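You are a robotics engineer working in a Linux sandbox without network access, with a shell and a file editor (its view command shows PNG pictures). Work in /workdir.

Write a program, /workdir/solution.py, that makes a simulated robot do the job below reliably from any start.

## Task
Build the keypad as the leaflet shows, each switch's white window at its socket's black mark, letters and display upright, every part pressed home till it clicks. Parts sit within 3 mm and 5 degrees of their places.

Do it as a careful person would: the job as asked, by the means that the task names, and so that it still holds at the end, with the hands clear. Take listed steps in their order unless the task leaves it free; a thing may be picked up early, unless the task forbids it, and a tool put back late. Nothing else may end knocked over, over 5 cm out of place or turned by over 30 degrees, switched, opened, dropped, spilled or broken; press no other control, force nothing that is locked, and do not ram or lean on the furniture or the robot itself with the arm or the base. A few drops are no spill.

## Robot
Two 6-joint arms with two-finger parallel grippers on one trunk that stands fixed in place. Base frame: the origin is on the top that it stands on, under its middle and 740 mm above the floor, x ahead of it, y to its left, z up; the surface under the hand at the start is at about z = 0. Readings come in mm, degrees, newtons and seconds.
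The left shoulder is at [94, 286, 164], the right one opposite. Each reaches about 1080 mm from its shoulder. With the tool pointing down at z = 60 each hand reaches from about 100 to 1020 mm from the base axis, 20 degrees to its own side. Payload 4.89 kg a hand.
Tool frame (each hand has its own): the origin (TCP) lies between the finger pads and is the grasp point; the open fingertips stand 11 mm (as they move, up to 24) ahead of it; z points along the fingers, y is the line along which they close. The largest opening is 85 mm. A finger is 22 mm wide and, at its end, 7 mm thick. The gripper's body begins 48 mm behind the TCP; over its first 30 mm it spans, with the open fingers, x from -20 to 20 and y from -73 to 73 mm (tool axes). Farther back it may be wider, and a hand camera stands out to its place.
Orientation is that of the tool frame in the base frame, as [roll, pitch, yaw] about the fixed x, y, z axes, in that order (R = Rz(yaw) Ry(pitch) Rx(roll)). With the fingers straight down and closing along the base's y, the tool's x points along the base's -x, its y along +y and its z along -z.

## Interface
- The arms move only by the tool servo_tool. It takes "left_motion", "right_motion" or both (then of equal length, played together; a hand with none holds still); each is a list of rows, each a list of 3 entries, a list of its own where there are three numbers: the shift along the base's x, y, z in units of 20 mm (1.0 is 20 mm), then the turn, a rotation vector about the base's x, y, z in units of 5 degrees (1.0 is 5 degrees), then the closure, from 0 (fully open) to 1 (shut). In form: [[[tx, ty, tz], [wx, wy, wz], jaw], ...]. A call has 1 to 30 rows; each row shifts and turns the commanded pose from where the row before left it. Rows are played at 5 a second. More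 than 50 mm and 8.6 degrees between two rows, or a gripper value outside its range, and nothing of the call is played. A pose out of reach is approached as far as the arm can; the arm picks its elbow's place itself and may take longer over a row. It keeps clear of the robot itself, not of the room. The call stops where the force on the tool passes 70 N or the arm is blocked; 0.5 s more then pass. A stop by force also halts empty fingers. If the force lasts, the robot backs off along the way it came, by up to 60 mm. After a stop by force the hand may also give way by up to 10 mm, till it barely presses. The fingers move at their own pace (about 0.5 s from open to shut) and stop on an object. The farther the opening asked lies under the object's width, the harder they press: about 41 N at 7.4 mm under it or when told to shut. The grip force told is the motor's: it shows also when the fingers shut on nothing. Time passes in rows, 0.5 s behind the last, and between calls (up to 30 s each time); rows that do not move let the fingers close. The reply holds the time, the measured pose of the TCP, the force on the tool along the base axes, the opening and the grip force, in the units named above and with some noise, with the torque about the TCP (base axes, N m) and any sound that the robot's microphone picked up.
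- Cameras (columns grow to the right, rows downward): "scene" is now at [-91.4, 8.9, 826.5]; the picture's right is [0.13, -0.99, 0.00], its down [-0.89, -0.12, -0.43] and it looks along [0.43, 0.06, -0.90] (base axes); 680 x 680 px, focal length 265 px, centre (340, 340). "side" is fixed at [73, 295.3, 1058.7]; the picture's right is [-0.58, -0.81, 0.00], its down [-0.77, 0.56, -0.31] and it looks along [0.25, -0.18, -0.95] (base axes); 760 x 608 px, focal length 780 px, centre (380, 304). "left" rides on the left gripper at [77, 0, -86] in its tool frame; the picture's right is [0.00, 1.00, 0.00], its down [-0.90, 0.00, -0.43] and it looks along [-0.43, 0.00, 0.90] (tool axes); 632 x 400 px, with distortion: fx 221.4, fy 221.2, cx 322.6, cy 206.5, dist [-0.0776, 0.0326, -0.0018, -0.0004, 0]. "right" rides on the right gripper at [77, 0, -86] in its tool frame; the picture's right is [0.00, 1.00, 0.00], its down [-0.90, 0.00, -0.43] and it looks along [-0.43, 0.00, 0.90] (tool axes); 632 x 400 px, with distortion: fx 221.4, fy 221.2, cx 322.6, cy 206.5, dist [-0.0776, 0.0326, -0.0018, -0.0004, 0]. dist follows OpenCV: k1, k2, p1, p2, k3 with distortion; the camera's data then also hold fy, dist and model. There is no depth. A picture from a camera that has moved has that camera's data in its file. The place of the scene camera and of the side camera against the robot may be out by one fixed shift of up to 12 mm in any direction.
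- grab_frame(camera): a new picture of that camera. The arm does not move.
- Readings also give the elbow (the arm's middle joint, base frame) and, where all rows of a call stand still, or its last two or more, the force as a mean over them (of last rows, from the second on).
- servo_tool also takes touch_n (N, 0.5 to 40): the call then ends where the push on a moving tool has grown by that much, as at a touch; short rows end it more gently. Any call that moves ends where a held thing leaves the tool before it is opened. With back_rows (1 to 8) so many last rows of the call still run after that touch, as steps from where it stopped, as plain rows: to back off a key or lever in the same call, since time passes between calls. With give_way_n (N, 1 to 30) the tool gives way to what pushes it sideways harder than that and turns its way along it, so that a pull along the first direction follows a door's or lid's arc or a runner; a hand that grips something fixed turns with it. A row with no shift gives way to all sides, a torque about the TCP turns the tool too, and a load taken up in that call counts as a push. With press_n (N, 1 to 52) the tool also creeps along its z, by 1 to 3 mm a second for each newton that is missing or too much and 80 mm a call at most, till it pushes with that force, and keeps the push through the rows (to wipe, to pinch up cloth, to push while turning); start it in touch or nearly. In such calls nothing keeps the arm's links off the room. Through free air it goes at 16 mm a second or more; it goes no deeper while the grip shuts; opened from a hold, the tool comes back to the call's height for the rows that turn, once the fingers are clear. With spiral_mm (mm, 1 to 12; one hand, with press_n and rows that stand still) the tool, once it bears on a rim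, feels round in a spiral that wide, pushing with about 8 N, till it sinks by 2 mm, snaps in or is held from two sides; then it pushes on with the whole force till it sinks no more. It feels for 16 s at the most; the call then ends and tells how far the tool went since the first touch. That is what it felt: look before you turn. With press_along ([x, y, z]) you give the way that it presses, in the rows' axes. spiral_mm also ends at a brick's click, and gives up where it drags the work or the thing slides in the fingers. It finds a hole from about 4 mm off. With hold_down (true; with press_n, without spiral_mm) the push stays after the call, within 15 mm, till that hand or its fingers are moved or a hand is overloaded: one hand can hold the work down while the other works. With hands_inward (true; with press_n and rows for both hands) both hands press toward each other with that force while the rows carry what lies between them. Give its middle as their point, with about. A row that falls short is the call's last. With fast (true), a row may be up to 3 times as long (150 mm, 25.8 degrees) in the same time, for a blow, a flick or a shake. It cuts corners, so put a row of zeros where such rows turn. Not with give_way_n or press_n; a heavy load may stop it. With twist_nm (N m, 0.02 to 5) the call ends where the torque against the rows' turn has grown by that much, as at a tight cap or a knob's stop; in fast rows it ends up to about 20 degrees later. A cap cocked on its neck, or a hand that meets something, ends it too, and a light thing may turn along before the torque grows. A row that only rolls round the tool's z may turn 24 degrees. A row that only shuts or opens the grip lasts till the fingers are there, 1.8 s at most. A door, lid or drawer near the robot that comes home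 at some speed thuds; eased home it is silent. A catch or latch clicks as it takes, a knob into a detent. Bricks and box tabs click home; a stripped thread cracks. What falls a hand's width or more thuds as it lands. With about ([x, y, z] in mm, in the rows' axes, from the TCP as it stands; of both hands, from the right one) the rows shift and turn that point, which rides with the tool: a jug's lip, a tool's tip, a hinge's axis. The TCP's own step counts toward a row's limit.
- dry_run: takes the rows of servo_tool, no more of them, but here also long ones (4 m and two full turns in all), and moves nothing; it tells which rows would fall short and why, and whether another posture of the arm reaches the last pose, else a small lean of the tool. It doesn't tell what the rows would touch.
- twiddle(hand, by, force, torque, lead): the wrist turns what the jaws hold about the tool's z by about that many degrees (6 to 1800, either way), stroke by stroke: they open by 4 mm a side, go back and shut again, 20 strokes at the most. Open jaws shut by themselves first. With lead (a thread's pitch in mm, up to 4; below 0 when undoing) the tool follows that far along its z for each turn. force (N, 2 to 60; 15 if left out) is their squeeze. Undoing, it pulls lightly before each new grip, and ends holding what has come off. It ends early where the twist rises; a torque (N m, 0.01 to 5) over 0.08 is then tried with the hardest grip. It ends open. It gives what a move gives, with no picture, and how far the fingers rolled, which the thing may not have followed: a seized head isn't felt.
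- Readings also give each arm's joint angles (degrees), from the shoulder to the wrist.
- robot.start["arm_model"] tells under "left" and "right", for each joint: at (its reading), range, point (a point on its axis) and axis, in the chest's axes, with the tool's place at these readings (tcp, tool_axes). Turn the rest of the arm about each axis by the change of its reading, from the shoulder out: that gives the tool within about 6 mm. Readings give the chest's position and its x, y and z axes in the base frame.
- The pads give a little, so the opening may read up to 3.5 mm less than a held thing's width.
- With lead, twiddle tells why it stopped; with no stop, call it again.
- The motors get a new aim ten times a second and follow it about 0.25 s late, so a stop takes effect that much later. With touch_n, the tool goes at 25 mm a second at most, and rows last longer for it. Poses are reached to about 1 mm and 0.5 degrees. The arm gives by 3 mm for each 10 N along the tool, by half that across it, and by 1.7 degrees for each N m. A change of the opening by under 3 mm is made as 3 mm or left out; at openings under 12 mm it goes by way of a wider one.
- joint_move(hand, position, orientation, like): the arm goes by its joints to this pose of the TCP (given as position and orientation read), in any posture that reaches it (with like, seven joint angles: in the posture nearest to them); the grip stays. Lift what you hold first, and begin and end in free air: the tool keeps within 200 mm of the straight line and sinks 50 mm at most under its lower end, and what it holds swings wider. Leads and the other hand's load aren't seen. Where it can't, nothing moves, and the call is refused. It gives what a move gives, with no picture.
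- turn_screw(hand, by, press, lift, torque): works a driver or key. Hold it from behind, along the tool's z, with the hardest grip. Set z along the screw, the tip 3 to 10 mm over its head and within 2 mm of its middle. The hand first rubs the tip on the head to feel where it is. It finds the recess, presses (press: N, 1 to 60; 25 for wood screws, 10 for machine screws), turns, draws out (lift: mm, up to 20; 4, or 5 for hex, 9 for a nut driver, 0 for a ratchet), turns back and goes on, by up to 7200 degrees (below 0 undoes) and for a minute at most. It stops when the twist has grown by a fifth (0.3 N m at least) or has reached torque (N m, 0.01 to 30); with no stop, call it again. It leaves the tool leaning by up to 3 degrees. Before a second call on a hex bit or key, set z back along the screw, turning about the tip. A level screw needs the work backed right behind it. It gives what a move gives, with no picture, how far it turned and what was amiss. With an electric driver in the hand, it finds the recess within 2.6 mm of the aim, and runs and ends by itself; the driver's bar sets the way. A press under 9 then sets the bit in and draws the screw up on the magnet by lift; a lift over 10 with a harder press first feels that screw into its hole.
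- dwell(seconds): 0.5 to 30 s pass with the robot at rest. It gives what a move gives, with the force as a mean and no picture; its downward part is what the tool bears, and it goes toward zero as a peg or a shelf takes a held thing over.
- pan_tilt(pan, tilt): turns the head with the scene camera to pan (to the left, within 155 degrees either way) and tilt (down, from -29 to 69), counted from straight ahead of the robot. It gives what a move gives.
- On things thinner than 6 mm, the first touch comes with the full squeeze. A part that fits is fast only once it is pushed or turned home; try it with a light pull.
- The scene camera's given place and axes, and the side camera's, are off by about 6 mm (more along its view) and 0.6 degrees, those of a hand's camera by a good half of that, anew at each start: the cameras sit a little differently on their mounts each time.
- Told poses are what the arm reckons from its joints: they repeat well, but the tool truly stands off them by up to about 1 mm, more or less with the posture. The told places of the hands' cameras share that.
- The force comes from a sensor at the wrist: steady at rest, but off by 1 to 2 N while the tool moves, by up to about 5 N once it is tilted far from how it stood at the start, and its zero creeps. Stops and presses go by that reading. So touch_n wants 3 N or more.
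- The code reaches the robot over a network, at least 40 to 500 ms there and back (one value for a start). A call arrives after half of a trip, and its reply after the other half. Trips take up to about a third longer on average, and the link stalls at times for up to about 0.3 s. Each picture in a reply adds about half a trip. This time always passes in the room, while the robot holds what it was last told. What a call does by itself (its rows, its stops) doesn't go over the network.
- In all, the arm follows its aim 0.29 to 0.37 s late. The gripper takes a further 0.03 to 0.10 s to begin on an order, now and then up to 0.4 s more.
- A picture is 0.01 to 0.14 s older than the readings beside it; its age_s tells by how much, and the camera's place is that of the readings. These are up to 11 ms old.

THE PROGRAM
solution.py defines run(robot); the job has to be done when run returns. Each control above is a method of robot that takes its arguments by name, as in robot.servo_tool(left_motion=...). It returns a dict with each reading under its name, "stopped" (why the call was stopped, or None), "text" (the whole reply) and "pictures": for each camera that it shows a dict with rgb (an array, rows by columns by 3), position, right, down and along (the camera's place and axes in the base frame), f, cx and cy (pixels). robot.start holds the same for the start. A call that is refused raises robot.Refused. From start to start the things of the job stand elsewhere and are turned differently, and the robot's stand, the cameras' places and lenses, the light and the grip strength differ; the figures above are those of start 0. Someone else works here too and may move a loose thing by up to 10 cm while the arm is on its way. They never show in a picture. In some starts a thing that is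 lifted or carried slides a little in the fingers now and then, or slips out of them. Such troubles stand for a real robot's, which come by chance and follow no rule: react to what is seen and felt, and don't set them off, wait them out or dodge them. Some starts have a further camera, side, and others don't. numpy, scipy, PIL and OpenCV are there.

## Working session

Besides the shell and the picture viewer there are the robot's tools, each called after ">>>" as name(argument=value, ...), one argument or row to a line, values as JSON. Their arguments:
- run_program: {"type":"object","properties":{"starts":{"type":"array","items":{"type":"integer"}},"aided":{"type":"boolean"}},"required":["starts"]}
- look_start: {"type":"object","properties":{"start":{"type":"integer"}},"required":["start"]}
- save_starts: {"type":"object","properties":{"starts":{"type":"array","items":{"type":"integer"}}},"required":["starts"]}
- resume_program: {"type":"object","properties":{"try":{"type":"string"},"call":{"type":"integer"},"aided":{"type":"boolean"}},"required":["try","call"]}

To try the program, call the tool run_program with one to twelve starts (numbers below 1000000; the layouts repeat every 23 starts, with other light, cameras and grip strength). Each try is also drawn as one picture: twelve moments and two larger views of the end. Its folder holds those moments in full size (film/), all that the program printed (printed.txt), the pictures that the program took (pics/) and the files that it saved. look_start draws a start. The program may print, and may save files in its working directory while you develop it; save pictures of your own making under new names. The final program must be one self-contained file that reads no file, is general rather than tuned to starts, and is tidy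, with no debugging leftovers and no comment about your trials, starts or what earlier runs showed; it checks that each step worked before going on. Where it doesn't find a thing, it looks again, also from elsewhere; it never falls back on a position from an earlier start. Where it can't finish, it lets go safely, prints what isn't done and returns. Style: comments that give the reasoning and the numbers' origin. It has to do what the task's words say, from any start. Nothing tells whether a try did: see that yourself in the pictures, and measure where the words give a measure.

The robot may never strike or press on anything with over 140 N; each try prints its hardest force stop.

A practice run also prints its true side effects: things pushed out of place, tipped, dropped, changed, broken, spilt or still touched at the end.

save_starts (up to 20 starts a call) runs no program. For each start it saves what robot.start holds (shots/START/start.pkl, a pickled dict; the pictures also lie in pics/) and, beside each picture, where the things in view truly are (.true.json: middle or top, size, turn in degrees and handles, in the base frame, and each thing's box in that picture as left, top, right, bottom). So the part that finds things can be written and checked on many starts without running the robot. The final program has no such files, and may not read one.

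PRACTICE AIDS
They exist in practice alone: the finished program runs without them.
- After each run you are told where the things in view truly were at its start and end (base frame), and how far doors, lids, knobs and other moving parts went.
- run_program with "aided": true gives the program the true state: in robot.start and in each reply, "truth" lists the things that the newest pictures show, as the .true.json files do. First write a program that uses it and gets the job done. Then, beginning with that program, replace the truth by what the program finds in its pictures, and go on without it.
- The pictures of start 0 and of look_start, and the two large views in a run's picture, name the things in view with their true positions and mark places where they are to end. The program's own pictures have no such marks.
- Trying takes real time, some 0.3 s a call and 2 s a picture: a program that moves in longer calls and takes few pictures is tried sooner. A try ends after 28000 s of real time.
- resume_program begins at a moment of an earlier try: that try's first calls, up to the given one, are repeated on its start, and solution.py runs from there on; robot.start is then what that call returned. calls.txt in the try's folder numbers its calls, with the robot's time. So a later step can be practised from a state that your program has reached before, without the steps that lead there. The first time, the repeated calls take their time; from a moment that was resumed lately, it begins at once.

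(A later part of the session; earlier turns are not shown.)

View /workdir/tmp/a.png

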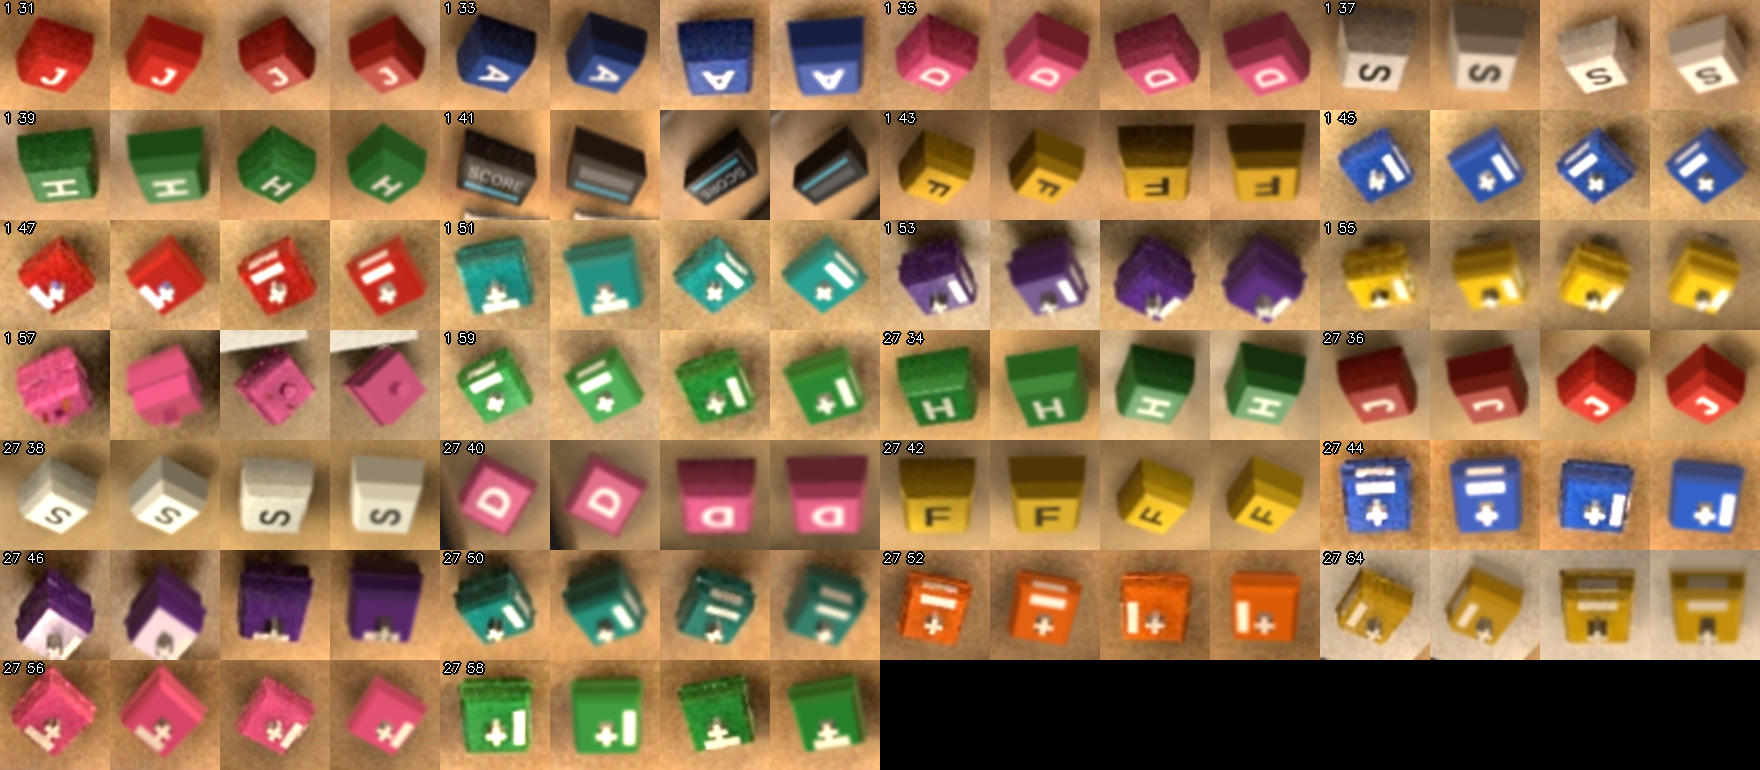

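```bash
cd /workdir; ls; ls src dev; wc -l src/*
```

```text
dev
pics
runs
shots
solution.py
src
start0
tmp
dev:
base.py
cam.py
case0.py
case1.py
case1L.py
col0.py
col1.py
colr.py
e1.py
e2.py
e3.py
e4.py
e5.py
e6.py
e7.py
e8.py
fit0.py
j.py
kin.py
kin0.py
leaf.py
lib.py
reach0.py
sheet.py
t1.py
top.py
truth.py
w2.py
w3.py
w4.py
wire.py
wrap.py

src:
05_dev.py
10_geometry.py
20_arm.py
30_view.py
40_bench.py
50_hands.py
60_parts.py
65_find.py
    3 src/05_dev.py
  101 src/10_geometry.py
  136 src/20_arm.py
  123 src/30_view.py
  113 src/40_bench.py
  218 src/50_hands.py
  110 src/60_parts.py
  204 src/65_find.py
 1008 total
```

```bash
cd /workdir; cat src/05_dev.py src/10_geometry.py src/20_arm.py src/30_view.py
```

```text
import time as _time, pickle as _pickle  # dev
_LOG = open("log.txt", "w", buffering=1) if __name__ != "S" else None  # dev
def say(*a): print(*[round(float(x), 2) if isinstance(x, (float, np.floating)) else x for x in a], file=_LOG)  # dev
import itertools

import cv2
import numpy as np
from numpy.linalg import inv, norm
from scipy.ndimage import gaussian_filter1d, map_coordinates
from scipy.optimize import least_squares
from scipy.spatial.transform import Rotation

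HANDS = ("left", "right")
OTHER = {"left": "right", "right": "left"}
UP = np.array([0.0, 0.0, 1.0])


class Setback(Exception):
    """A step did not work; the text says what was found."""


# ---------------------------------------------------------------------- geometry
# Lengths are in mm, angles in degrees, and poses are 4 x 4 matrices.

def pose(at=(0, 0, 0), turn=(0, 0, 0)):
    """The pose at a point, turned by a rotation vector."""
    T = np.eye(4)
    T[:3, :3] = cv2.Rodrigues(np.radians(np.array(turn, float)))[0]
    T[:3, 3] = at
    return T


def level(x, y, z, yaw):
    return pose((x, y, z), (0, 0, yaw))


def apply(T, points):
    return np.asarray(points, float) @ T[:3, :3].T + T[:3, 3]


def moved(T, shift=(0, 0, 0), turn=(0, 0, 0)):
    """T shifted along, and turned in place about, the base's axes."""
    out = pose(turn=turn) @ T
    out[:3, 3] = T[:3, 3] + shift
    return out


def change(start, end):
    """The shift and the turn that moved() needs to get from one pose to another."""
    turn = Rotation.from_matrix(end[:3, :3] @ start[:3, :3].T).as_rotvec(degrees=True)
    return end[:3, 3] - start[:3, 3], turn


def yaw_of(T):
    return np.degrees(np.arctan2(T[1, 0], T[0, 0]))


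def tilt_of(T):
    return np.degrees(np.arccos(np.clip(T[2, 2], -1, 1)))


def wrapped(angle):
    return (angle + 180) % 360 - 180


class Box:
    """A box grown by a radius, which also serves as a rod or a ball.

    The arm is to stay gap away from it.
    """

    def __init__(self, frame, half, radius=0.0, gap=3.0):
        self.frame, self.half = frame, np.array(half, float)
        self.radius, self.gap = radius, gap

    @classmethod
    def rod(cls, start, end, radius, gap=3.0):
        along = np.subtract(end, start)
        axis = np.cross(UP, along)
        angle = np.degrees(np.arctan2(norm(axis), along[2]))
        frame = pose(np.add(start, end) / 2, axis / (norm(axis) + 1e-9) * angle)
        return cls(frame, (0, 0, norm(along) / 2), radius, gap)

    def local(self, points):
        return (points - self.frame[:3, 3]) @ self.frame[:3, :3]

    def distance(self, points):
        """From its surface to each point; negative inside."""
        beyond = np.abs(self.local(points)) - self.half
        return norm(np.maximum(beyond, 0), axis=-1) + np.minimum(beyond.max(-1), 0) - self.radius

    def hides(self, eye, points):
        """Whether it lies between the eye and each point."""
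        start = self.local(eye)
        way = self.local(points) - start + 1e-9
        reach = self.half + self.radius
        low, high = (-reach - start) / way, (reach - start) / way
        enter, leave = np.minimum(low, high).max(-1), np.maximum(low, high).min(-1)
        crossed = (enter < leave) & (leave > 0) & (enter < 1)
        if self.radius and crossed.any():      # its corners are round: try along the crossing
            steps = np.linspace(np.maximum(enter[crossed], 0), np.minimum(leave[crossed], 1), 9)
            passed = eye + steps[..., None] * (points[crossed] - eye)
            crossed[crossed] = self.distance(passed).min(0) < 0
        return crossed


# ------------------------------------------------------------------------ an arm
# Sizes and joint ranges are the right arm's in robot.start["arm_model"]; the left one is its
# mirror image. A posture is six numbers: the base joint's angle, the wrist's distance ahead of
# the base axis, the TCP's height, the wrist's pitch and the last two joint angles. A straight
# line between two postures swings round the base at an even height and never winds a joint up.

MIRROR = {"right": np.array([1.0, 1, 1]), "left": np.array([1.0, -1, 1])}
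SHOULDER = np.array([60.0, -420, 164])
UPPER_ARM, FOREARM, WRIST_ASIDE, WRIST_AHEAD, WRIST_TO_TCP = 425.0, 392.0, 134.0, 100.0, 242.0
JOINT_LOW = np.array([-170, -95, 2, -66, -170, -175]) + 2
JOINT_HIGH = np.array([170, 112, 164, 273, 170, 175]) - 2
POSTURE_MM = np.array([8, 1, 1, 4, 4, 2])      # rough travel of the hand for a unit of each number

WIDEST = 85.0
FINGER_HALF = 11.0                              # half a finger's width
FINGERS_DOWN = pose(turn=(0, 180, 0))
LENS = np.array([77.0, 0, -86])                 # the hand camera, in the tool frame


def fingertip(opening):
    """How far the tips stand ahead of the TCP, as felt on the bench at several openings."""
    return np.interp(opening, [0, 16, 30, 45, 60, 85], [23.9, 24.3, 23.6, 21.8, 18.9, 10.9])


def posture_of(hand, tool):
    """The posture that puts the TCP at a pose. Skeleton tells whether the arm can take it."""
    m = MIRROR[hand]
    x_axis, z_axis = tool[:3, 0] * m, tool[:3, 2] * m
    wrist = tool[:3, 3] * m - WRIST_TO_TCP * z_axis - SHOULDER
    ahead = np.sqrt(max(wrist[0] ** 2 + wrist[1] ** 2 - WRIST_ASIDE ** 2, 0))
    swing = np.arctan2(wrist[1], wrist[0]) - np.arctan2(WRIST_ASIDE, ahead)
    out = np.array([np.cos(swing), np.sin(swing), 0])
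    pitch = np.arctan2(-z_axis @ out, -z_axis[2])
    link = np.cos(pitch) * out - np.sin(pitch) * UP
    bend = np.arccos(np.clip(z_axis @ np.cross(UP, out), -1, 1))
    roll = np.arctan2(-x_axis @ np.cross(z_axis, link), -x_axis @ link)
    return np.array([np.degrees(swing), ahead, tool[2, 3], *np.degrees([pitch, bend, roll])])


class Skeleton:
    """Where an arm's links are in each of a list of postures."""

    def __init__(self, hand, postures):
        postures = np.atleast_2d(postures)
        swing, _, _, pitch, bend, roll = np.radians(postures).T[..., None]
        out = np.cos(swing) * [1, 0, 0] + np.sin(swing) * [0, 1, 0]
        aside = np.cross(UP, out)
        link = np.cos(pitch) * out - np.sin(pitch) * UP
        z_axis = np.cross(aside, link) * np.sin(bend) + aside * np.cos(bend)
        x_axis = -link * np.cos(roll) - np.cross(z_axis, link) * np.sin(roll)
        rise = postures[:, 2:3] - WRIST_TO_TCP * z_axis[:, 2:] - SHOULDER[2]
        wrist = SHOULDER + postures[:, 1:2] * out + WRIST_ASIDE * aside + rise * UP
        span_out = postures[:, 1:2] - WRIST_AHEAD * np.cos(pitch)
        span_up = rise + WRIST_AHEAD * np.sin(pitch)
        elbow_cos = (span_out ** 2 + span_up ** 2 - UPPER_ARM ** 2 - FOREARM ** 2) / (2 * UPPER_ARM * FOREARM)
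        fold = np.arccos(np.clip(elbow_cos, -1, 1))
        lean = np.arctan2(span_out, span_up) - np.arctan2(FOREARM * np.sin(fold), UPPER_ARM + FOREARM * elbow_cos)
        joints = np.degrees(np.hstack([swing, lean, fold, lean + fold - pitch, bend, roll]))
        # An arm that is almost straight, or a wrist near its singular line, moves badly.
        self.possible = (np.all((joints > JOINT_LOW) & (joints < JOINT_HIGH), axis=1) & (joints[:, 2] > 14)
                         & (np.abs(joints[:, 4] - 90) < 65) & (postures[:, 1] > 40))

        m = MIRROR[hand]
        self.tools = np.tile(np.eye(4), (len(postures), 1, 1))
        self.tools[:, :3] = np.stack([x_axis * m, np.cross(z_axis * m, x_axis * m), z_axis * m,
                                      (wrist + WRIST_TO_TCP * z_axis) * m], axis=-1)
        # Links as rods (start, end, radius), with radii measured in pictures of the arm.
        shoulder = SHOULDER + 0 * out
        elbow = shoulder + UPPER_ARM * (np.sin(lean) * out + np.cos(lean) * UP)
        knee = wrist - WRIST_AHEAD * link
        forearm_end = knee - 127 * aside
        self.trunk, self.outer = ([(a * m, b * m, r) for a, b, r in rods] for rods in (
            [(shoulder - 164 * UP, shoulder - 134 * UP, 72), (shoulder - 134 * UP, shoulder + 15 * UP, 62),
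             (shoulder, shoulder + 155 * aside, 62), (shoulder + 138 * aside, elbow + 138 * aside, 58)],
            [(elbow + 138 * aside, elbow, 62), (elbow, forearm_end, 48), (forearm_end, knee + 20 * aside, 42),
             (knee - 20 * link, wrist, 42)]))

    def in_base(self, points):
        """Points of the tool frame, for every posture."""
        return np.einsum("nij,kj->nki", self.tools[:, :3, :3], points) + self.tools[:, None, :3, 3]


def hand_rods(opening):
    """The gripper as rods in the tool frame, as the other hand's camera shows it."""
    tip, half = fingertip(opening), opening / 2
    rods = [((0, 0, -125), (0, 0, -280), 42), ((0, -12, -75), (0, 12, -75), 28),        # body, palm
            ((82, 0, -100), (40, 0, -118), 18), ((-47, 0, -92), (-47, 0, -108), 18)]    # camera, plug
    for side in (-1, 1):
        knuckle, joint = (0, side * (43 + opening / 7), -74), (0, side * (half + 16), tip - 52)
        rods += [(joint, knuckle, 20), ((-7, side * (half + 6), tip - 22), (7, side * (half + 6), tip - 22), 7)]
        rods += [((x, side * (half + 3.5), tip - 3), (x, side * (half + 3.5), tip - 36), 3.6) for x in (-8, 0, 8)]
    return [(np.array(a, float), np.array(b, float), r) for a, b, r in rods]


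def balls_along(start, end, radius):
    """Centres of balls that fill a rod, or the same rod in several postures."""
    count = int(np.max(norm(end - start, axis=-1)) / max(0.9 * radius, 8)) + 2
    return np.linspace(start, end, count, axis=-2)


def arm_boxes(hand, posture, opening, gap=45.0):
    """An arm at rest, as an obstacle. The robot itself keeps some 35 mm between its arms."""
    bones = Skeleton(hand, posture)
    links = [Box.rod(a[0], b[0], r, gap) for a, b, r in bones.trunk + bones.outer]
    return links + [Box.rod(*apply(bones.tools[0], [a, b]), r, gap) for a, b, r in hand_rods(opening)]


# The head's mast: foot, bracket and the leaning pole, as the hand cameras show them.
MAST = [Box(pose((0, 0, 20)), (0, 0, 20), 49, gap=14), Box(pose((-24, 0, 96)), (96, 25, 9), gap=10),
        Box.rod((-8, 0, 105), (-160, 0, 770), 22, gap=25)]
SELF_GAP = 23.0          # what dry_run wants between a hand and its own base, shoulder or upper arm


def clearance(hand, postures, opening, boxes, floor, load=None):
    """For each posture, how much room the arm has beyond what it must keep; negative if too little.

    The hand is to stay over the height floor. load is a held thing's middle (tool frame) and radius.
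    """
    bones = Skeleton(hand, postures)
    rods = hand_rods(opening) + ([(load[0], load[0], load[1])] if load else [])
    groups = [(bones.in_base(balls_along(a, b, r)), r) for a, b, r in rods]
    groups += [(balls_along(a, b, r), r) for a, b, r in bones.outer[::-1]]
    centres = np.concatenate([g for g, _ in groups], axis=1)
    radii = np.concatenate([np.full(g.shape[1], r) for g, r in groups])
    room = (centres[..., 2] - radii).min(1) - floor
    for box in boxes:
        room = np.minimum(room, (box.distance(centres) - radii).min(1) - box.gap)
    free = sum(g.shape[1] for g, _ in groups[:len(rods) + 1])     # the hand and the wrist's last link
    for start, end, radius in bones.trunk:
        along, offsets = (end - start)[:, None], centres[:, :free] - start[:, None]
        share = np.clip((offsets * along).sum(-1) / (along ** 2).sum(-1), 0, 1)
        apart = norm(offsets - share[..., None] * along, axis=-1) - radii[:free] - radius
        room = np.minimum(room, apart.min(1) - SELF_GAP)
    return np.where(bones.possible, room, -1000.0)


# ---------------------------------------------------------------------- pictures

class View:
    """A picture, its camera's pose, and the parts of the robot that were in the way."""

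    def __init__(self, picture, mount=np.eye(4), blockers=(), hand=None, tool=None):
        self.rgb = np.ascontiguousarray(np.asarray(picture["rgb"])[..., :3], np.uint8)
        axes = np.array([picture["right"], picture["down"], picture["along"]], float).T
        self.told = pose(picture["position"], Rotation.from_matrix(axes).as_rotvec(degrees=True))
        self.frame = self.told @ mount
        self.focal = np.array([picture["f"], picture.get("fy", picture["f"])], float)
        self.centre = np.array([picture["cx"], picture["cy"]], float)
        self.bending = np.array(picture.get("dist", [0] * 5), float)
        self.blockers, self.hand, self.tool = list(blockers), hand, tool

    @property
    def eye(self):
        return self.frame[:3, 3]

    def pale(self):
        """Green and blue together: white things stand out from wood in these."""
        return self.rgb[..., 1:].mean(2, dtype=np.float32)

    def project(self, points, frame=None):
        frame = self.frame if frame is None else frame
        seen = (points - frame[:3, 3]) @ frame[:3, :3]
        depth = np.maximum(seen[..., 2], 1e-3)
        x, y = np.clip(seen[..., 0] / depth, -5, 5), np.clip(seen[..., 1] / depth, -5, 5)
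        k1, k2, p1, p2, k3 = self.bending
        r2 = x * x + y * y
        grown = 1 + r2 * (k1 + r2 * (k2 + r2 * k3))
        return self.centre + self.focal * np.stack([x * grown + 2 * p1 * x * y + p2 * (r2 + 2 * x * x),
                                                    y * grown + 2 * p2 * x * y + p1 * (r2 + 2 * y * y)], -1)

    def rays(self, pixels):
        straight = cv2.undistortPointsIter(
            ((np.reshape(pixels, (-1, 1, 2)) - self.centre) / self.focal), np.eye(3), self.bending,
            None, None, (cv2.TERM_CRITERIA_COUNT, 20, 0)).reshape(-1, 2)
        rays = np.c_[straight, np.ones(len(straight))] @ self.frame[:3, :3].T
        return rays / norm(rays, axis=1, keepdims=True)

    def on_plane(self, pixels, z):
        """Where the pixels' rays come down to a height; far away if they never do."""
        rays = self.rays(pixels)
        return self.eye + rays * ((z - self.eye[2]) / np.minimum(rays[:, 2:], -1e-3))

    def sees(self, points, boxes=(), border=4):
        points = np.atleast_2d(points)
        pixels = self.project(points)
        seen = np.all((pixels > border) & (pixels < np.array(self.rgb.shape[1::-1]) - 1 - border), -1)
        for box in [*self.blockers, *boxes]:
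            seen[seen] = ~box.hides(self.eye, points[seen])
        return seen

    def sample(self, image, points):
        """The image's values at a grid of points in space."""
        return cv2.remap(image, self.project(points).astype(np.float32), None, cv2.INTER_LINEAR)


def grid(xs, ys, z):
    return np.stack([*np.meshgrid(xs, ys), np.full((len(ys), len(xs)), float(z))], -1)


def rectangle_edges(middle, half, spacing, bright_inside):
    """Spots on a level rectangle's sides, each with a step along the side and one to its brighter face."""
    edges = []
    for axis, side in itertools.product((0, 1), (-1, 1)):
        out, along = side * np.eye(3)[axis], np.eye(3)[1 - axis]
        count = max(1, int(2 * half[1 - axis] / spacing))
        for share in (np.arange(count) + 1) / (count + 1) * 2 - 1:
            spot = np.array(middle) + out * half[axis] + along * share * half[1 - axis]
            edges.append([spot, spot + 0.1 * along, spot + (-0.1 if bright_inside else 0.1) * out])
    return np.array(edges)


def find_edges(view, edges, reach, boxes):
    """For edges expected in a picture: which were found, at what pixels, and the way across them."""
    spot, along, bright = np.moveaxis(view.project(edges), 1, 0)
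    across = (along - spot)[:, ::-1] * [-1, 1]
    across *= (np.sign(((bright - spot) * across).sum(1)) / (norm(across, axis=1) + 1e-9))[:, None]
    offsets = np.arange(-reach, reach + 0.01, 0.25)
    lines = spot[:, None] + offsets[:, None] * across[:, None]
    levels = map_coordinates(view.pale(), [lines[..., 1], lines[..., 0]], order=3, mode="nearest")
    slopes = 4 * gaussian_filter1d(levels, 2, axis=1, order=1)
    peak, rows = slopes[:, 1:-1].argmax(1) + 1, np.arange(len(edges))
    before, top, after = (slopes[rows, peak + k] for k in (-1, 0, 1))
    offset = offsets[peak] + 0.125 * (before - after) / np.minimum(before - 2 * top + after, -1e-6)
    expected = view.sees(edges[:, 0], boxes)
    found = expected & (top > 0.08 * levels.max(1) + 2) & (np.abs(offset) < reach - 0.3)
    return expected, found, spot + offset[:, None] * across, across


def fit_edges(views, edges, guess, reaches, slack, boxes=(), remount=False):
    """The level pose that lays a thing's edges on those in the pictures, and the share that agree.

    slack is how far x, y, z and yaw may be from the guess. With remount, the error of the camera's
    mount is found too, and each picture may be off by the arm's own error of about 0.4 mm.
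    """
    slack = np.r_[slack, [3, 3, 3, 0.5, 0.5, 0.5] + [0.4] * 3 * len(views) if remount else []]

    def unpack(x):
        mount = pose(x[4:7], x[7:10]) if remount else None
        frames = [moved(view.told @ mount, x[10 + 3 * k:13 + 3 * k]) if remount else view.frame
                  for k, view in enumerate(views)]
        return moved(guess, x[:3], (0, 0, x[3])), mount, frames

    def misses(x):
        thing, _, frames = unpack(x)
        spots = apply(thing, edges[:, 0])
        return np.concatenate([((view.project(spots[found], frame) - pixels[found]) * across[found]).sum(1)
                               for view, frame, (_, found, pixels, across) in zip(views, frames, marks)])

    x, thing, mount = np.zeros(len(slack)), guess, None
    for reach in reaches:
        marks = [find_edges(view, apply(thing, edges), reach, boxes) for view in views]
        x = least_squares(lambda x: np.r_[misses(x), 0.3 * x / slack], x, loss="soft_l1", f_scale=0.3).x
        thing, mount, frames = unpack(x)
        for view, frame in zip(views, frames):
            view.frame = frame
    expected = sum(mark[0].sum() for mark in marks)
    return thing, (np.abs(misses(x)) < reaches[-1] / 2).sum() / max(expected, 30), mount
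```

```bash
cd /workdir; cat src/40_bench.py src/50_hands.py
```

```text
# ------------------------------------------------- the bench, the leaflet and the case
# The case's frame lies on its plate, x along the row of keys and y toward the display, which is
# also the side of the sockets' black marks. All sizes were measured in hand-camera pictures.

PLATE_Z = 21.9
SOCKETS = [(side * 24 + 19.05 * k, -19.0) for side, first in ((-1, -3), (1, 0)) for k in range(first, first + 4)]
DISPLAY_AT, SHAFTS = (0.0, 24.0), [(-99.0, 20.0), (99.0, 20.0)]
PLATE_EDGES = rectangle_edges((0, 0, 0), (121, 42), 6, True)
SOCKET_EDGES = [rectangle_edges((x, y, 0), (7.1, 7.1), 3.5, False) for x, y in SOCKETS]

# The leaflet's frame lies in the middle of its foot, x toward the wall. Its sheet leans back.
SHEET_WIDTH, SHEET_HEIGHT, STAND_DEPTH = 410.0, 305.0, 195.0
SHEET = pose(turn=(0, -60, 0)) @ pose((SHEET_HEIGHT / 2, 0, 0))
SHEET_EDGES = apply(SHEET, rectangle_edges((0, 0, 0), (SHEET_HEIGHT / 2, SHEET_WIDTH / 2), 14, True))


def tint(rgb):
    """Colour without brightness: the logarithms of red and of blue over green."""
    levels = np.log(np.asarray(rgb, np.float32) + 6)
    return levels[..., [0, 2]] - levels[..., 1:2]


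def find_bench(view):
    """The bench top's least and greatest x and y: as far as its colour goes on."""
    xs, ys = np.arange(-400, 1100, 5.0), np.arange(-1100, 1100, 5.0)
    colours = tint(view.sample(cv2.blur(view.rgb, (3, 3)), grid(xs, ys, 0)))
    inner_x, inner_y = (xs > 100) & (xs < 400), np.abs(ys) < 550
    wood = norm(colours - np.median(colours[inner_y][:, inner_x], axis=(0, 1)), axis=-1) < 0.15
    xs, ys = xs[wood[inner_y].mean(0) > 0.25], ys[wood[:, inner_x].mean(1) > 0.25]
    return np.array([[xs[0], ys[0]], [xs[-1], ys[-1]]])


def find_leaflet(view):
    """The pose at which most of the sheet's outline has paper inside it and something darker outside."""
    brightness = np.log(cv2.GaussianBlur(view.pale(), (0, 0), 1) + 6)
    spots, steps = SHEET_EDGES[::2, 0], 70 * (SHEET_EDGES[::2, 2] - SHEET_EDGES[::2, 0])
    places = grid(np.arange(250, 800, 8.0), np.arange(-450, 450, 8.0), 0).reshape(-1, 1, 3)
    best = (-np.inf, None)
    for yaw in range(-45, 46, 3):
        inside, outside = (view.sample(brightness, places + apply(level(0, 0, 0, yaw), spots + side * steps))
                           for side in (1, -1))
        scores = np.clip(inside - outside, -0.3, 0.3).mean(1)
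        if scores.max() > best[0]:
            best = (scores.max(), level(*places[scores.argmax(), 0], yaw))
    if best[0] < 0.12:
        raise Setback("the leaflet is not in view")
    return fit_edges([view], SHEET_EDGES, best[1], (4, 2.5), (30, 30, 0.01, 5))[0]


def match_case(view, middle, reach, yaws, cell, boxes=()):
    """The case's pose within reach of middle, from its pattern seen from above, and the match (0 to 1)."""
    spots = grid(np.arange(-136, 137, cell), np.arange(-56, 57, cell), 0)[..., :2]
    pattern = np.full(spots.shape[:2], 0.55, np.float32)
    patches = [((0, 0), (125, 46), 0.2), ((0, 0), (121, 42), 1), (DISPLAY_AT, (23, 13), 0.15)]
    for at, half, shade in patches + [(socket, (7.1, 7.1), 0.15) for socket in SOCKETS]:
        pattern[np.all(np.abs(spots - at) <= half, -1)] = shade
    count = int((reach + 140) / cell)
    steps = cell * np.arange(-count, count + 1)
    plane = grid(middle[0] + steps, middle[1] + steps, PLATE_Z)
    top = view.sample(view.pale(), plane)
    seen = view.sees(plane.reshape(-1, 3), boxes).reshape(top.shape)
    if not seen.any():
        return None, 0.0
    usual = float(np.median(top[seen]))
    top[~seen] = usual
    top += np.random.default_rng(0).normal(0, 0.03 * usual, top.shape).astype(np.float32)   # blank areas match nothing
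    top, pattern = (cv2.GaussianBlur(image, (0, 0), 1) for image in (top, pattern))
    best = (None, 0.0)
    for yaw in yaws:
        turned = cv2.warpAffine(top, cv2.getRotationMatrix2D((count, count), float(yaw), 1), top.shape,
                                borderValue=usual)
        _, score, _, corner = cv2.minMaxLoc(cv2.matchTemplate(turned, pattern, cv2.TM_CCOEFF_NORMED))
        if score > best[1]:
            x, y = steps[list(corner)] - spots[0, 0]
            best = (level(*middle[:2], PLATE_Z, yaw) @ pose((x, y, 0)), score)
    return best


class Room:
    """What is known to stand on the bench."""

    def __init__(self):
        self.bench = self.leaflet = self.case = None
        self.doubt = 30.0       # how far off the leaflet may be; the head's camera is that inexact
        self.trays, self.spots = [], []

    def tall_boxes(self):
        """Things that stand in the way of arms and of eyes."""
        if self.leaflet is None:
            return list(MAST)
        gap, half_width = 10 + self.doubt, SHEET_WIDTH / 2
        return MAST + [Box(self.leaflet @ SHEET @ pose((0, 0, -35)), (SHEET_HEIGHT / 2, half_width, 36), gap=gap),
                       Box(self.leaflet @ pose((STAND_DEPTH - 45, 0, 70)), (45, half_width, 70), gap=gap),
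                       Box(pose((self.bench[1, 0] + 200, 0, 0)), (200, 2000, 2000), gap=15)]      # the wall

    def case_boxes(self):
        """The case, and the room that its keys and knobs take up."""
        if self.case is None:
            return []
        return [Box(self.case @ pose((0, 0, -PLATE_Z / 2)), (125, 46, PLATE_Z / 2)),
                Box(self.case @ pose((0, 1.5, 10)), (110, 30, 10))]

    def boxes(self, but=None):
        return self.tall_boxes() + self.case_boxes() + self.trays + [
            spot.box() for spot in self.spots if spot is not but]

    def support(self, point):
        """The height of what a thing at this place lies on."""
        under = np.array([point[0], point[1], 5.0])
        return max([2 * box.half[2] for box in self.case_boxes()[:1] + self.trays if box.distance(under) < 0],
                   default=0.0)


# ---------------------------------------------------------------------- the hands

PARKED = np.array([-145.0, 380, 330, 0, 90, 0])     # swung back, its shoulder clear of the work
TRAVEL_FLOOR = 28.0                                 # over any loose part, known or not
TRAVEL_SPARE = 12.0                                 # a moving arm strays from its line


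class Hands:
    """Moves one arm at a time, the other being parked, and takes the pictures.

    Every move starts from the measured pose, so errors of the commanded one never add up.
    """

    def __init__(self, robot, room):
        self.robot, self.room, self.reply = robot, room, robot.start
        self.asked = dict.fromkeys(HANDS, WIDEST)
        self.mount = dict.fromkeys(HANDS, np.eye(4))
        self.load = dict.fromkeys(HANDS)
        self.active = None
        self.random = np.random.default_rng(0)

    def tool(self, hand):
        turn = Rotation.from_euler("xyz", self.reply[hand + "_orientation"], degrees=True)
        return pose(self.reply[hand + "_position"], turn.as_rotvec(degrees=True))

    def posture(self, hand):
        return posture_of(hand, self.tool(hand))

    def width(self, hand):
        return min(self.reply[hand + "_grip_width"], WIDEST)

    def force(self, hand):
        return np.array(self.reply[hand + "_ft_force"], float)

    def rows(self, hand, path):
        steps = [change(a, b) for a, b in zip([self.tool(hand), *path], path)]
        return [[(shift / 20).tolist(), (turn / 5).tolist(), 1 - self.asked[hand] / WIDEST] for shift, turn in steps]

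    def play(self, hand, path, still=1, **options):
        """Goes through the poses, a row each; False if it was stopped or fell short."""
        rows = self.rows(hand, [*path] + [path[-1]] * still)
        for first in range(0, len(rows), 30):
            self.reply = self.robot.servo_tool(**{hand + "_motion": rows[first:first + 30]}, **options)
            if self.reply["stopped"] or "out of reach" in self.reply["text"]:
                say("    stop:", self.reply["stopped"], [l[:200] for l in self.reply["text"].split("\n") if "out of reach" in l])  # dev
                return False
        return True

    def slide(self, hand, goal, step=15.0, still=1, **options):
        """Goes to a pose in a straight line."""
        start = self.tool(hand)
        shift, turn = change(start, goal)
        count = int(max(norm(shift) / step, norm(turn) / 6)) + 1
        return self.play(hand, [moved(start, shift * k / count, turn * k / count) for k in range(1, count + 1)],
                         still, **options)

    def shift(self, hand, by, step=15.0, still=1, **options):
        return self.slide(hand, moved(self.tool(hand), by), step, still, **options)

    def grip(self, hand, opening):
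        self.asked[hand] = float(opening)
        self.play(hand, [self.tool(hand)], still=2)

    def settle(self, hand, goal, within=0.25):
        """Goes to a near pose exactly. The joints ignore steps under 1 mm, so corrections go by way of a bob."""
        self.slide(hand, goal)
        for _ in range(3):
            shift, turn = change(self.tool(hand), goal)
            if norm(shift[:2]) < within and abs(shift[2]) < 3 * within and norm(turn) < 0.4:
                break
            self.play(hand, [moved(goal, 3 * UP), moved(goal, 3 * UP), goal])

    # -- ways through free air

    def room_at(self, hand, postures, opening=None, floor=TRAVEL_FLOOR, boxes=None):
        """clearance() among the things in the room; the other arm counts as parked once work has begun."""
        other = OTHER[hand]
        standing = arm_boxes(other, PARKED if self.active else self.posture(other), WIDEST)
        boxes = self.room.boxes() if boxes is None else boxes
        opening = self.width(hand) if opening is None else opening
        return clearance(hand, postures, opening, boxes + standing, floor, self.load[hand])

    def route(self, hand, end, spare):
        """Postures from here to end with straight, clear ways between them, or None."""
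        start = self.posture(hand)
        at_ends = self.room_at(hand, [start, end])

        def is_clear(a, b):
            way = np.linspace(a, b, int(norm((b - a) * POSTURE_MM) / 20) + 2)
            from_ends = norm((way[:, None] - [start, end]) * POSTURE_MM, axis=-1)
            needed = np.minimum(spare, (at_ends - 1.5 + 0.1 * from_ends).min(1))    # tight ends are eased away from
            return all(np.all(self.room_at(hand, way[k::4]) >= needed[k::4]) for k in (2, 0, 1, 3) if k < len(way))

        def raised(posture, height):
            return np.r_[posture[:2], max(height, posture[2]), posture[3:]]

        def detours():
            yield []
            for height in (90, 130, 200, 290, 380):
                yield [raised(start, height), raised(end, height)]
            for spread in np.linspace(0.1, 1, 250):
                ahead, height = self.random.uniform((200, 70), (650, 380))
                ways = [p + spread * self.random.uniform(size=6) * ([p[0], ahead, height, 0, 90, p[5]] - p)
                        + spread * self.random.normal(size=6) * [12, 0, 0, 0, 0, 25] for p in (start, end)]
                yield ways[:1] + [np.r_[(start[0] + end[0]) / 2, ahead, height, 0, 90, (start[5] + end[5]) / 2]] * (
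                    self.random.uniform() < 0.5) + ways[1:]

        if at_ends[1] < -1:
            return None
        for vias in detours():
            postures = [start, *vias, end]
            if all(is_clear(a, b) for a, b in zip(postures, postures[1:])):
                for k in range(len(vias), 0, -1):
                    if is_clear(postures[k - 1], postures[k + 1]):
                        del postures[k]
                return postures
        return None

    def legs(self, hand, postures):
        """The poses of each straight way, a row apart: 45 mm and 8 degrees, less when low."""
        legs = []
        for a, b in zip(postures, postures[1:]):
            tools = Skeleton(hand, np.linspace(a, b, 9)).tools
            stride = 45 if min(a[2], b[2]) > 110 else 30
            rows = max(max(norm(shift) / stride, norm(turn) / 8) for shift, turn in map(change, tools, tools[1:]))
            legs.append(list(Skeleton(hand, np.linspace(a, b, int(8 * rows) + 2)[1:]).tools))
        return legs

    def plan(self, hand, goal, beyond=()):
        """Legs to goal that the robot agrees to, with the poses beyond it, or None."""
        for spare in (TRAVEL_SPARE, 2.5 * TRAVEL_SPARE):
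            postures = self.route(hand, posture_of(hand, goal), spare)
            if postures is None:
                say("    no route", hand, self.posture(hand).round(), posture_of(hand, goal).round(), self.room_at(hand, [self.posture(hand), posture_of(hand, goal)]))  # dev
                return None
            legs = self.legs(hand, postures)
            skip = sum(map(len, legs)) // (28 - len(legs) - len(beyond)) + 1
            path = [tool for leg in legs for tool in leg[::-skip][::-1]] + list(beyond)
            answer = self.robot.dry_run(**{hand + "_motion": self.rows(hand, path)})
            if "fall short" not in answer["text"]:
                return legs
            say("    dry run:", len(path), answer["text"][:200], posture_of(hand, goal).round())  # dev
        return None

    def follow(self, hand, legs):
        for leg in legs:
            if not self.play(hand, leg, still=int(leg is legs[-1])):
                raise Setback(f"the {hand} arm was stopped on its way")

    def go(self, hand, goal):
        legs = self.plan(hand, goal)
        if legs is None:
            raise Setback(f"the {hand} arm has no clear way")
        self.follow(hand, legs)

    def park(self, hand):
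        if norm((self.posture(hand) - PARKED) * POSTURE_MM) > 50:
            self.go(hand, Skeleton(hand, PARKED).tools[0])

    def use(self, hand):
        if self.active:
            self.park(self.active if self.active != hand else OTHER[hand])
        self.active = hand

    # -- looking

    def picture(self, camera):
        picture = self.robot.grab_frame(camera=camera)["pictures"][camera]
        arms = [box for hand in HANDS for box in arm_boxes(hand, self.posture(hand), self.width(hand))]
        if camera not in HANDS:
            return View(picture, blockers=arms)
        lens = apply(self.tool(camera), LENS)
        return View(picture, self.mount[camera], [box for box in arms if box.distance(lens) > 8], camera,
                    self.tool(camera))

    def viewpoints(self, hand, point, distance, lean, avoid, off_axis):
        """Free tool poses from which the hand's camera sees a point, the best first.

        lean is the wanted turn of the tool about its y; at 25 the camera looks straight down.
        The point lies off_axis degrees from the tool's z toward the fingers, which begin at 35.
        Directions of view near those in avoid are put last.
        """
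        sight = apply(pose(turn=(0, -off_axis, 0)), UP)
        tools, costs = [], []
        for farther, leaning, yaw in itertools.product((1, 1.3, 1.7), (0, 20, -20, 40, 60), range(0, 360, 20)):
            tool = level(*point, yaw) @ pose(turn=(0, lean + leaning, 0)) @ FINGERS_DOWN
            tools.append(tool @ pose(-LENS - farther * distance * sight))
            way = tool[:3, :3] @ sight
            alike = max([way @ (point - eye) / norm(point - eye) for eye in avoid], default=-1)
            costs.append(1000 * (farther - 1) + 8 * abs(leaning) + 15 * max(0, 40 - np.degrees(np.arccos(min(alike, 1)))))
        postures = np.array([posture_of(hand, tool) for tool in tools])
        room = self.room_at(hand, postures)
        costs += 0.2 * norm((postures - self.posture(hand)) * POSTURE_MM, axis=1) - 4 * np.minimum(room, 20)
        around = point + 12 * np.array([[1, 0, 0], [-1, 0, 0], [0, 1, 0], [0, -1, 0]])
        for k in np.argsort(costs):
            if room[k] > 2:
                boxes = self.room.tall_boxes() + arm_boxes(hand, postures[k], 0)[:4]
                if not any(box.hides(apply(tools[k], LENS), around).any() for box in boxes):
                    yield tools[k]

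    def look(self, point, distance, lean=-15, avoid=(), off_axis=15, hands=None):
        """A picture of a point, taken by the first of the hands that gets a view of it, or None."""
        point = np.array(point, float)
        for hand in hands or self.nearest_first(point):
            for tool in itertools.islice(self.viewpoints(hand, point, distance, lean, avoid, off_axis), 4):
                self.use(hand)
                legs = self.plan(hand, tool)
                if legs:
                    self.follow(hand, legs)
                    return self.picture(hand)
        return None

    def nearest_first(self, point):
        """The arm on the point's side comes first; near the middle, the one at work."""
        lead = {"left": 120, "right": -120, None: 0}[self.active]
        return HANDS if point[1] + lead > 0 else HANDS[::-1]
```

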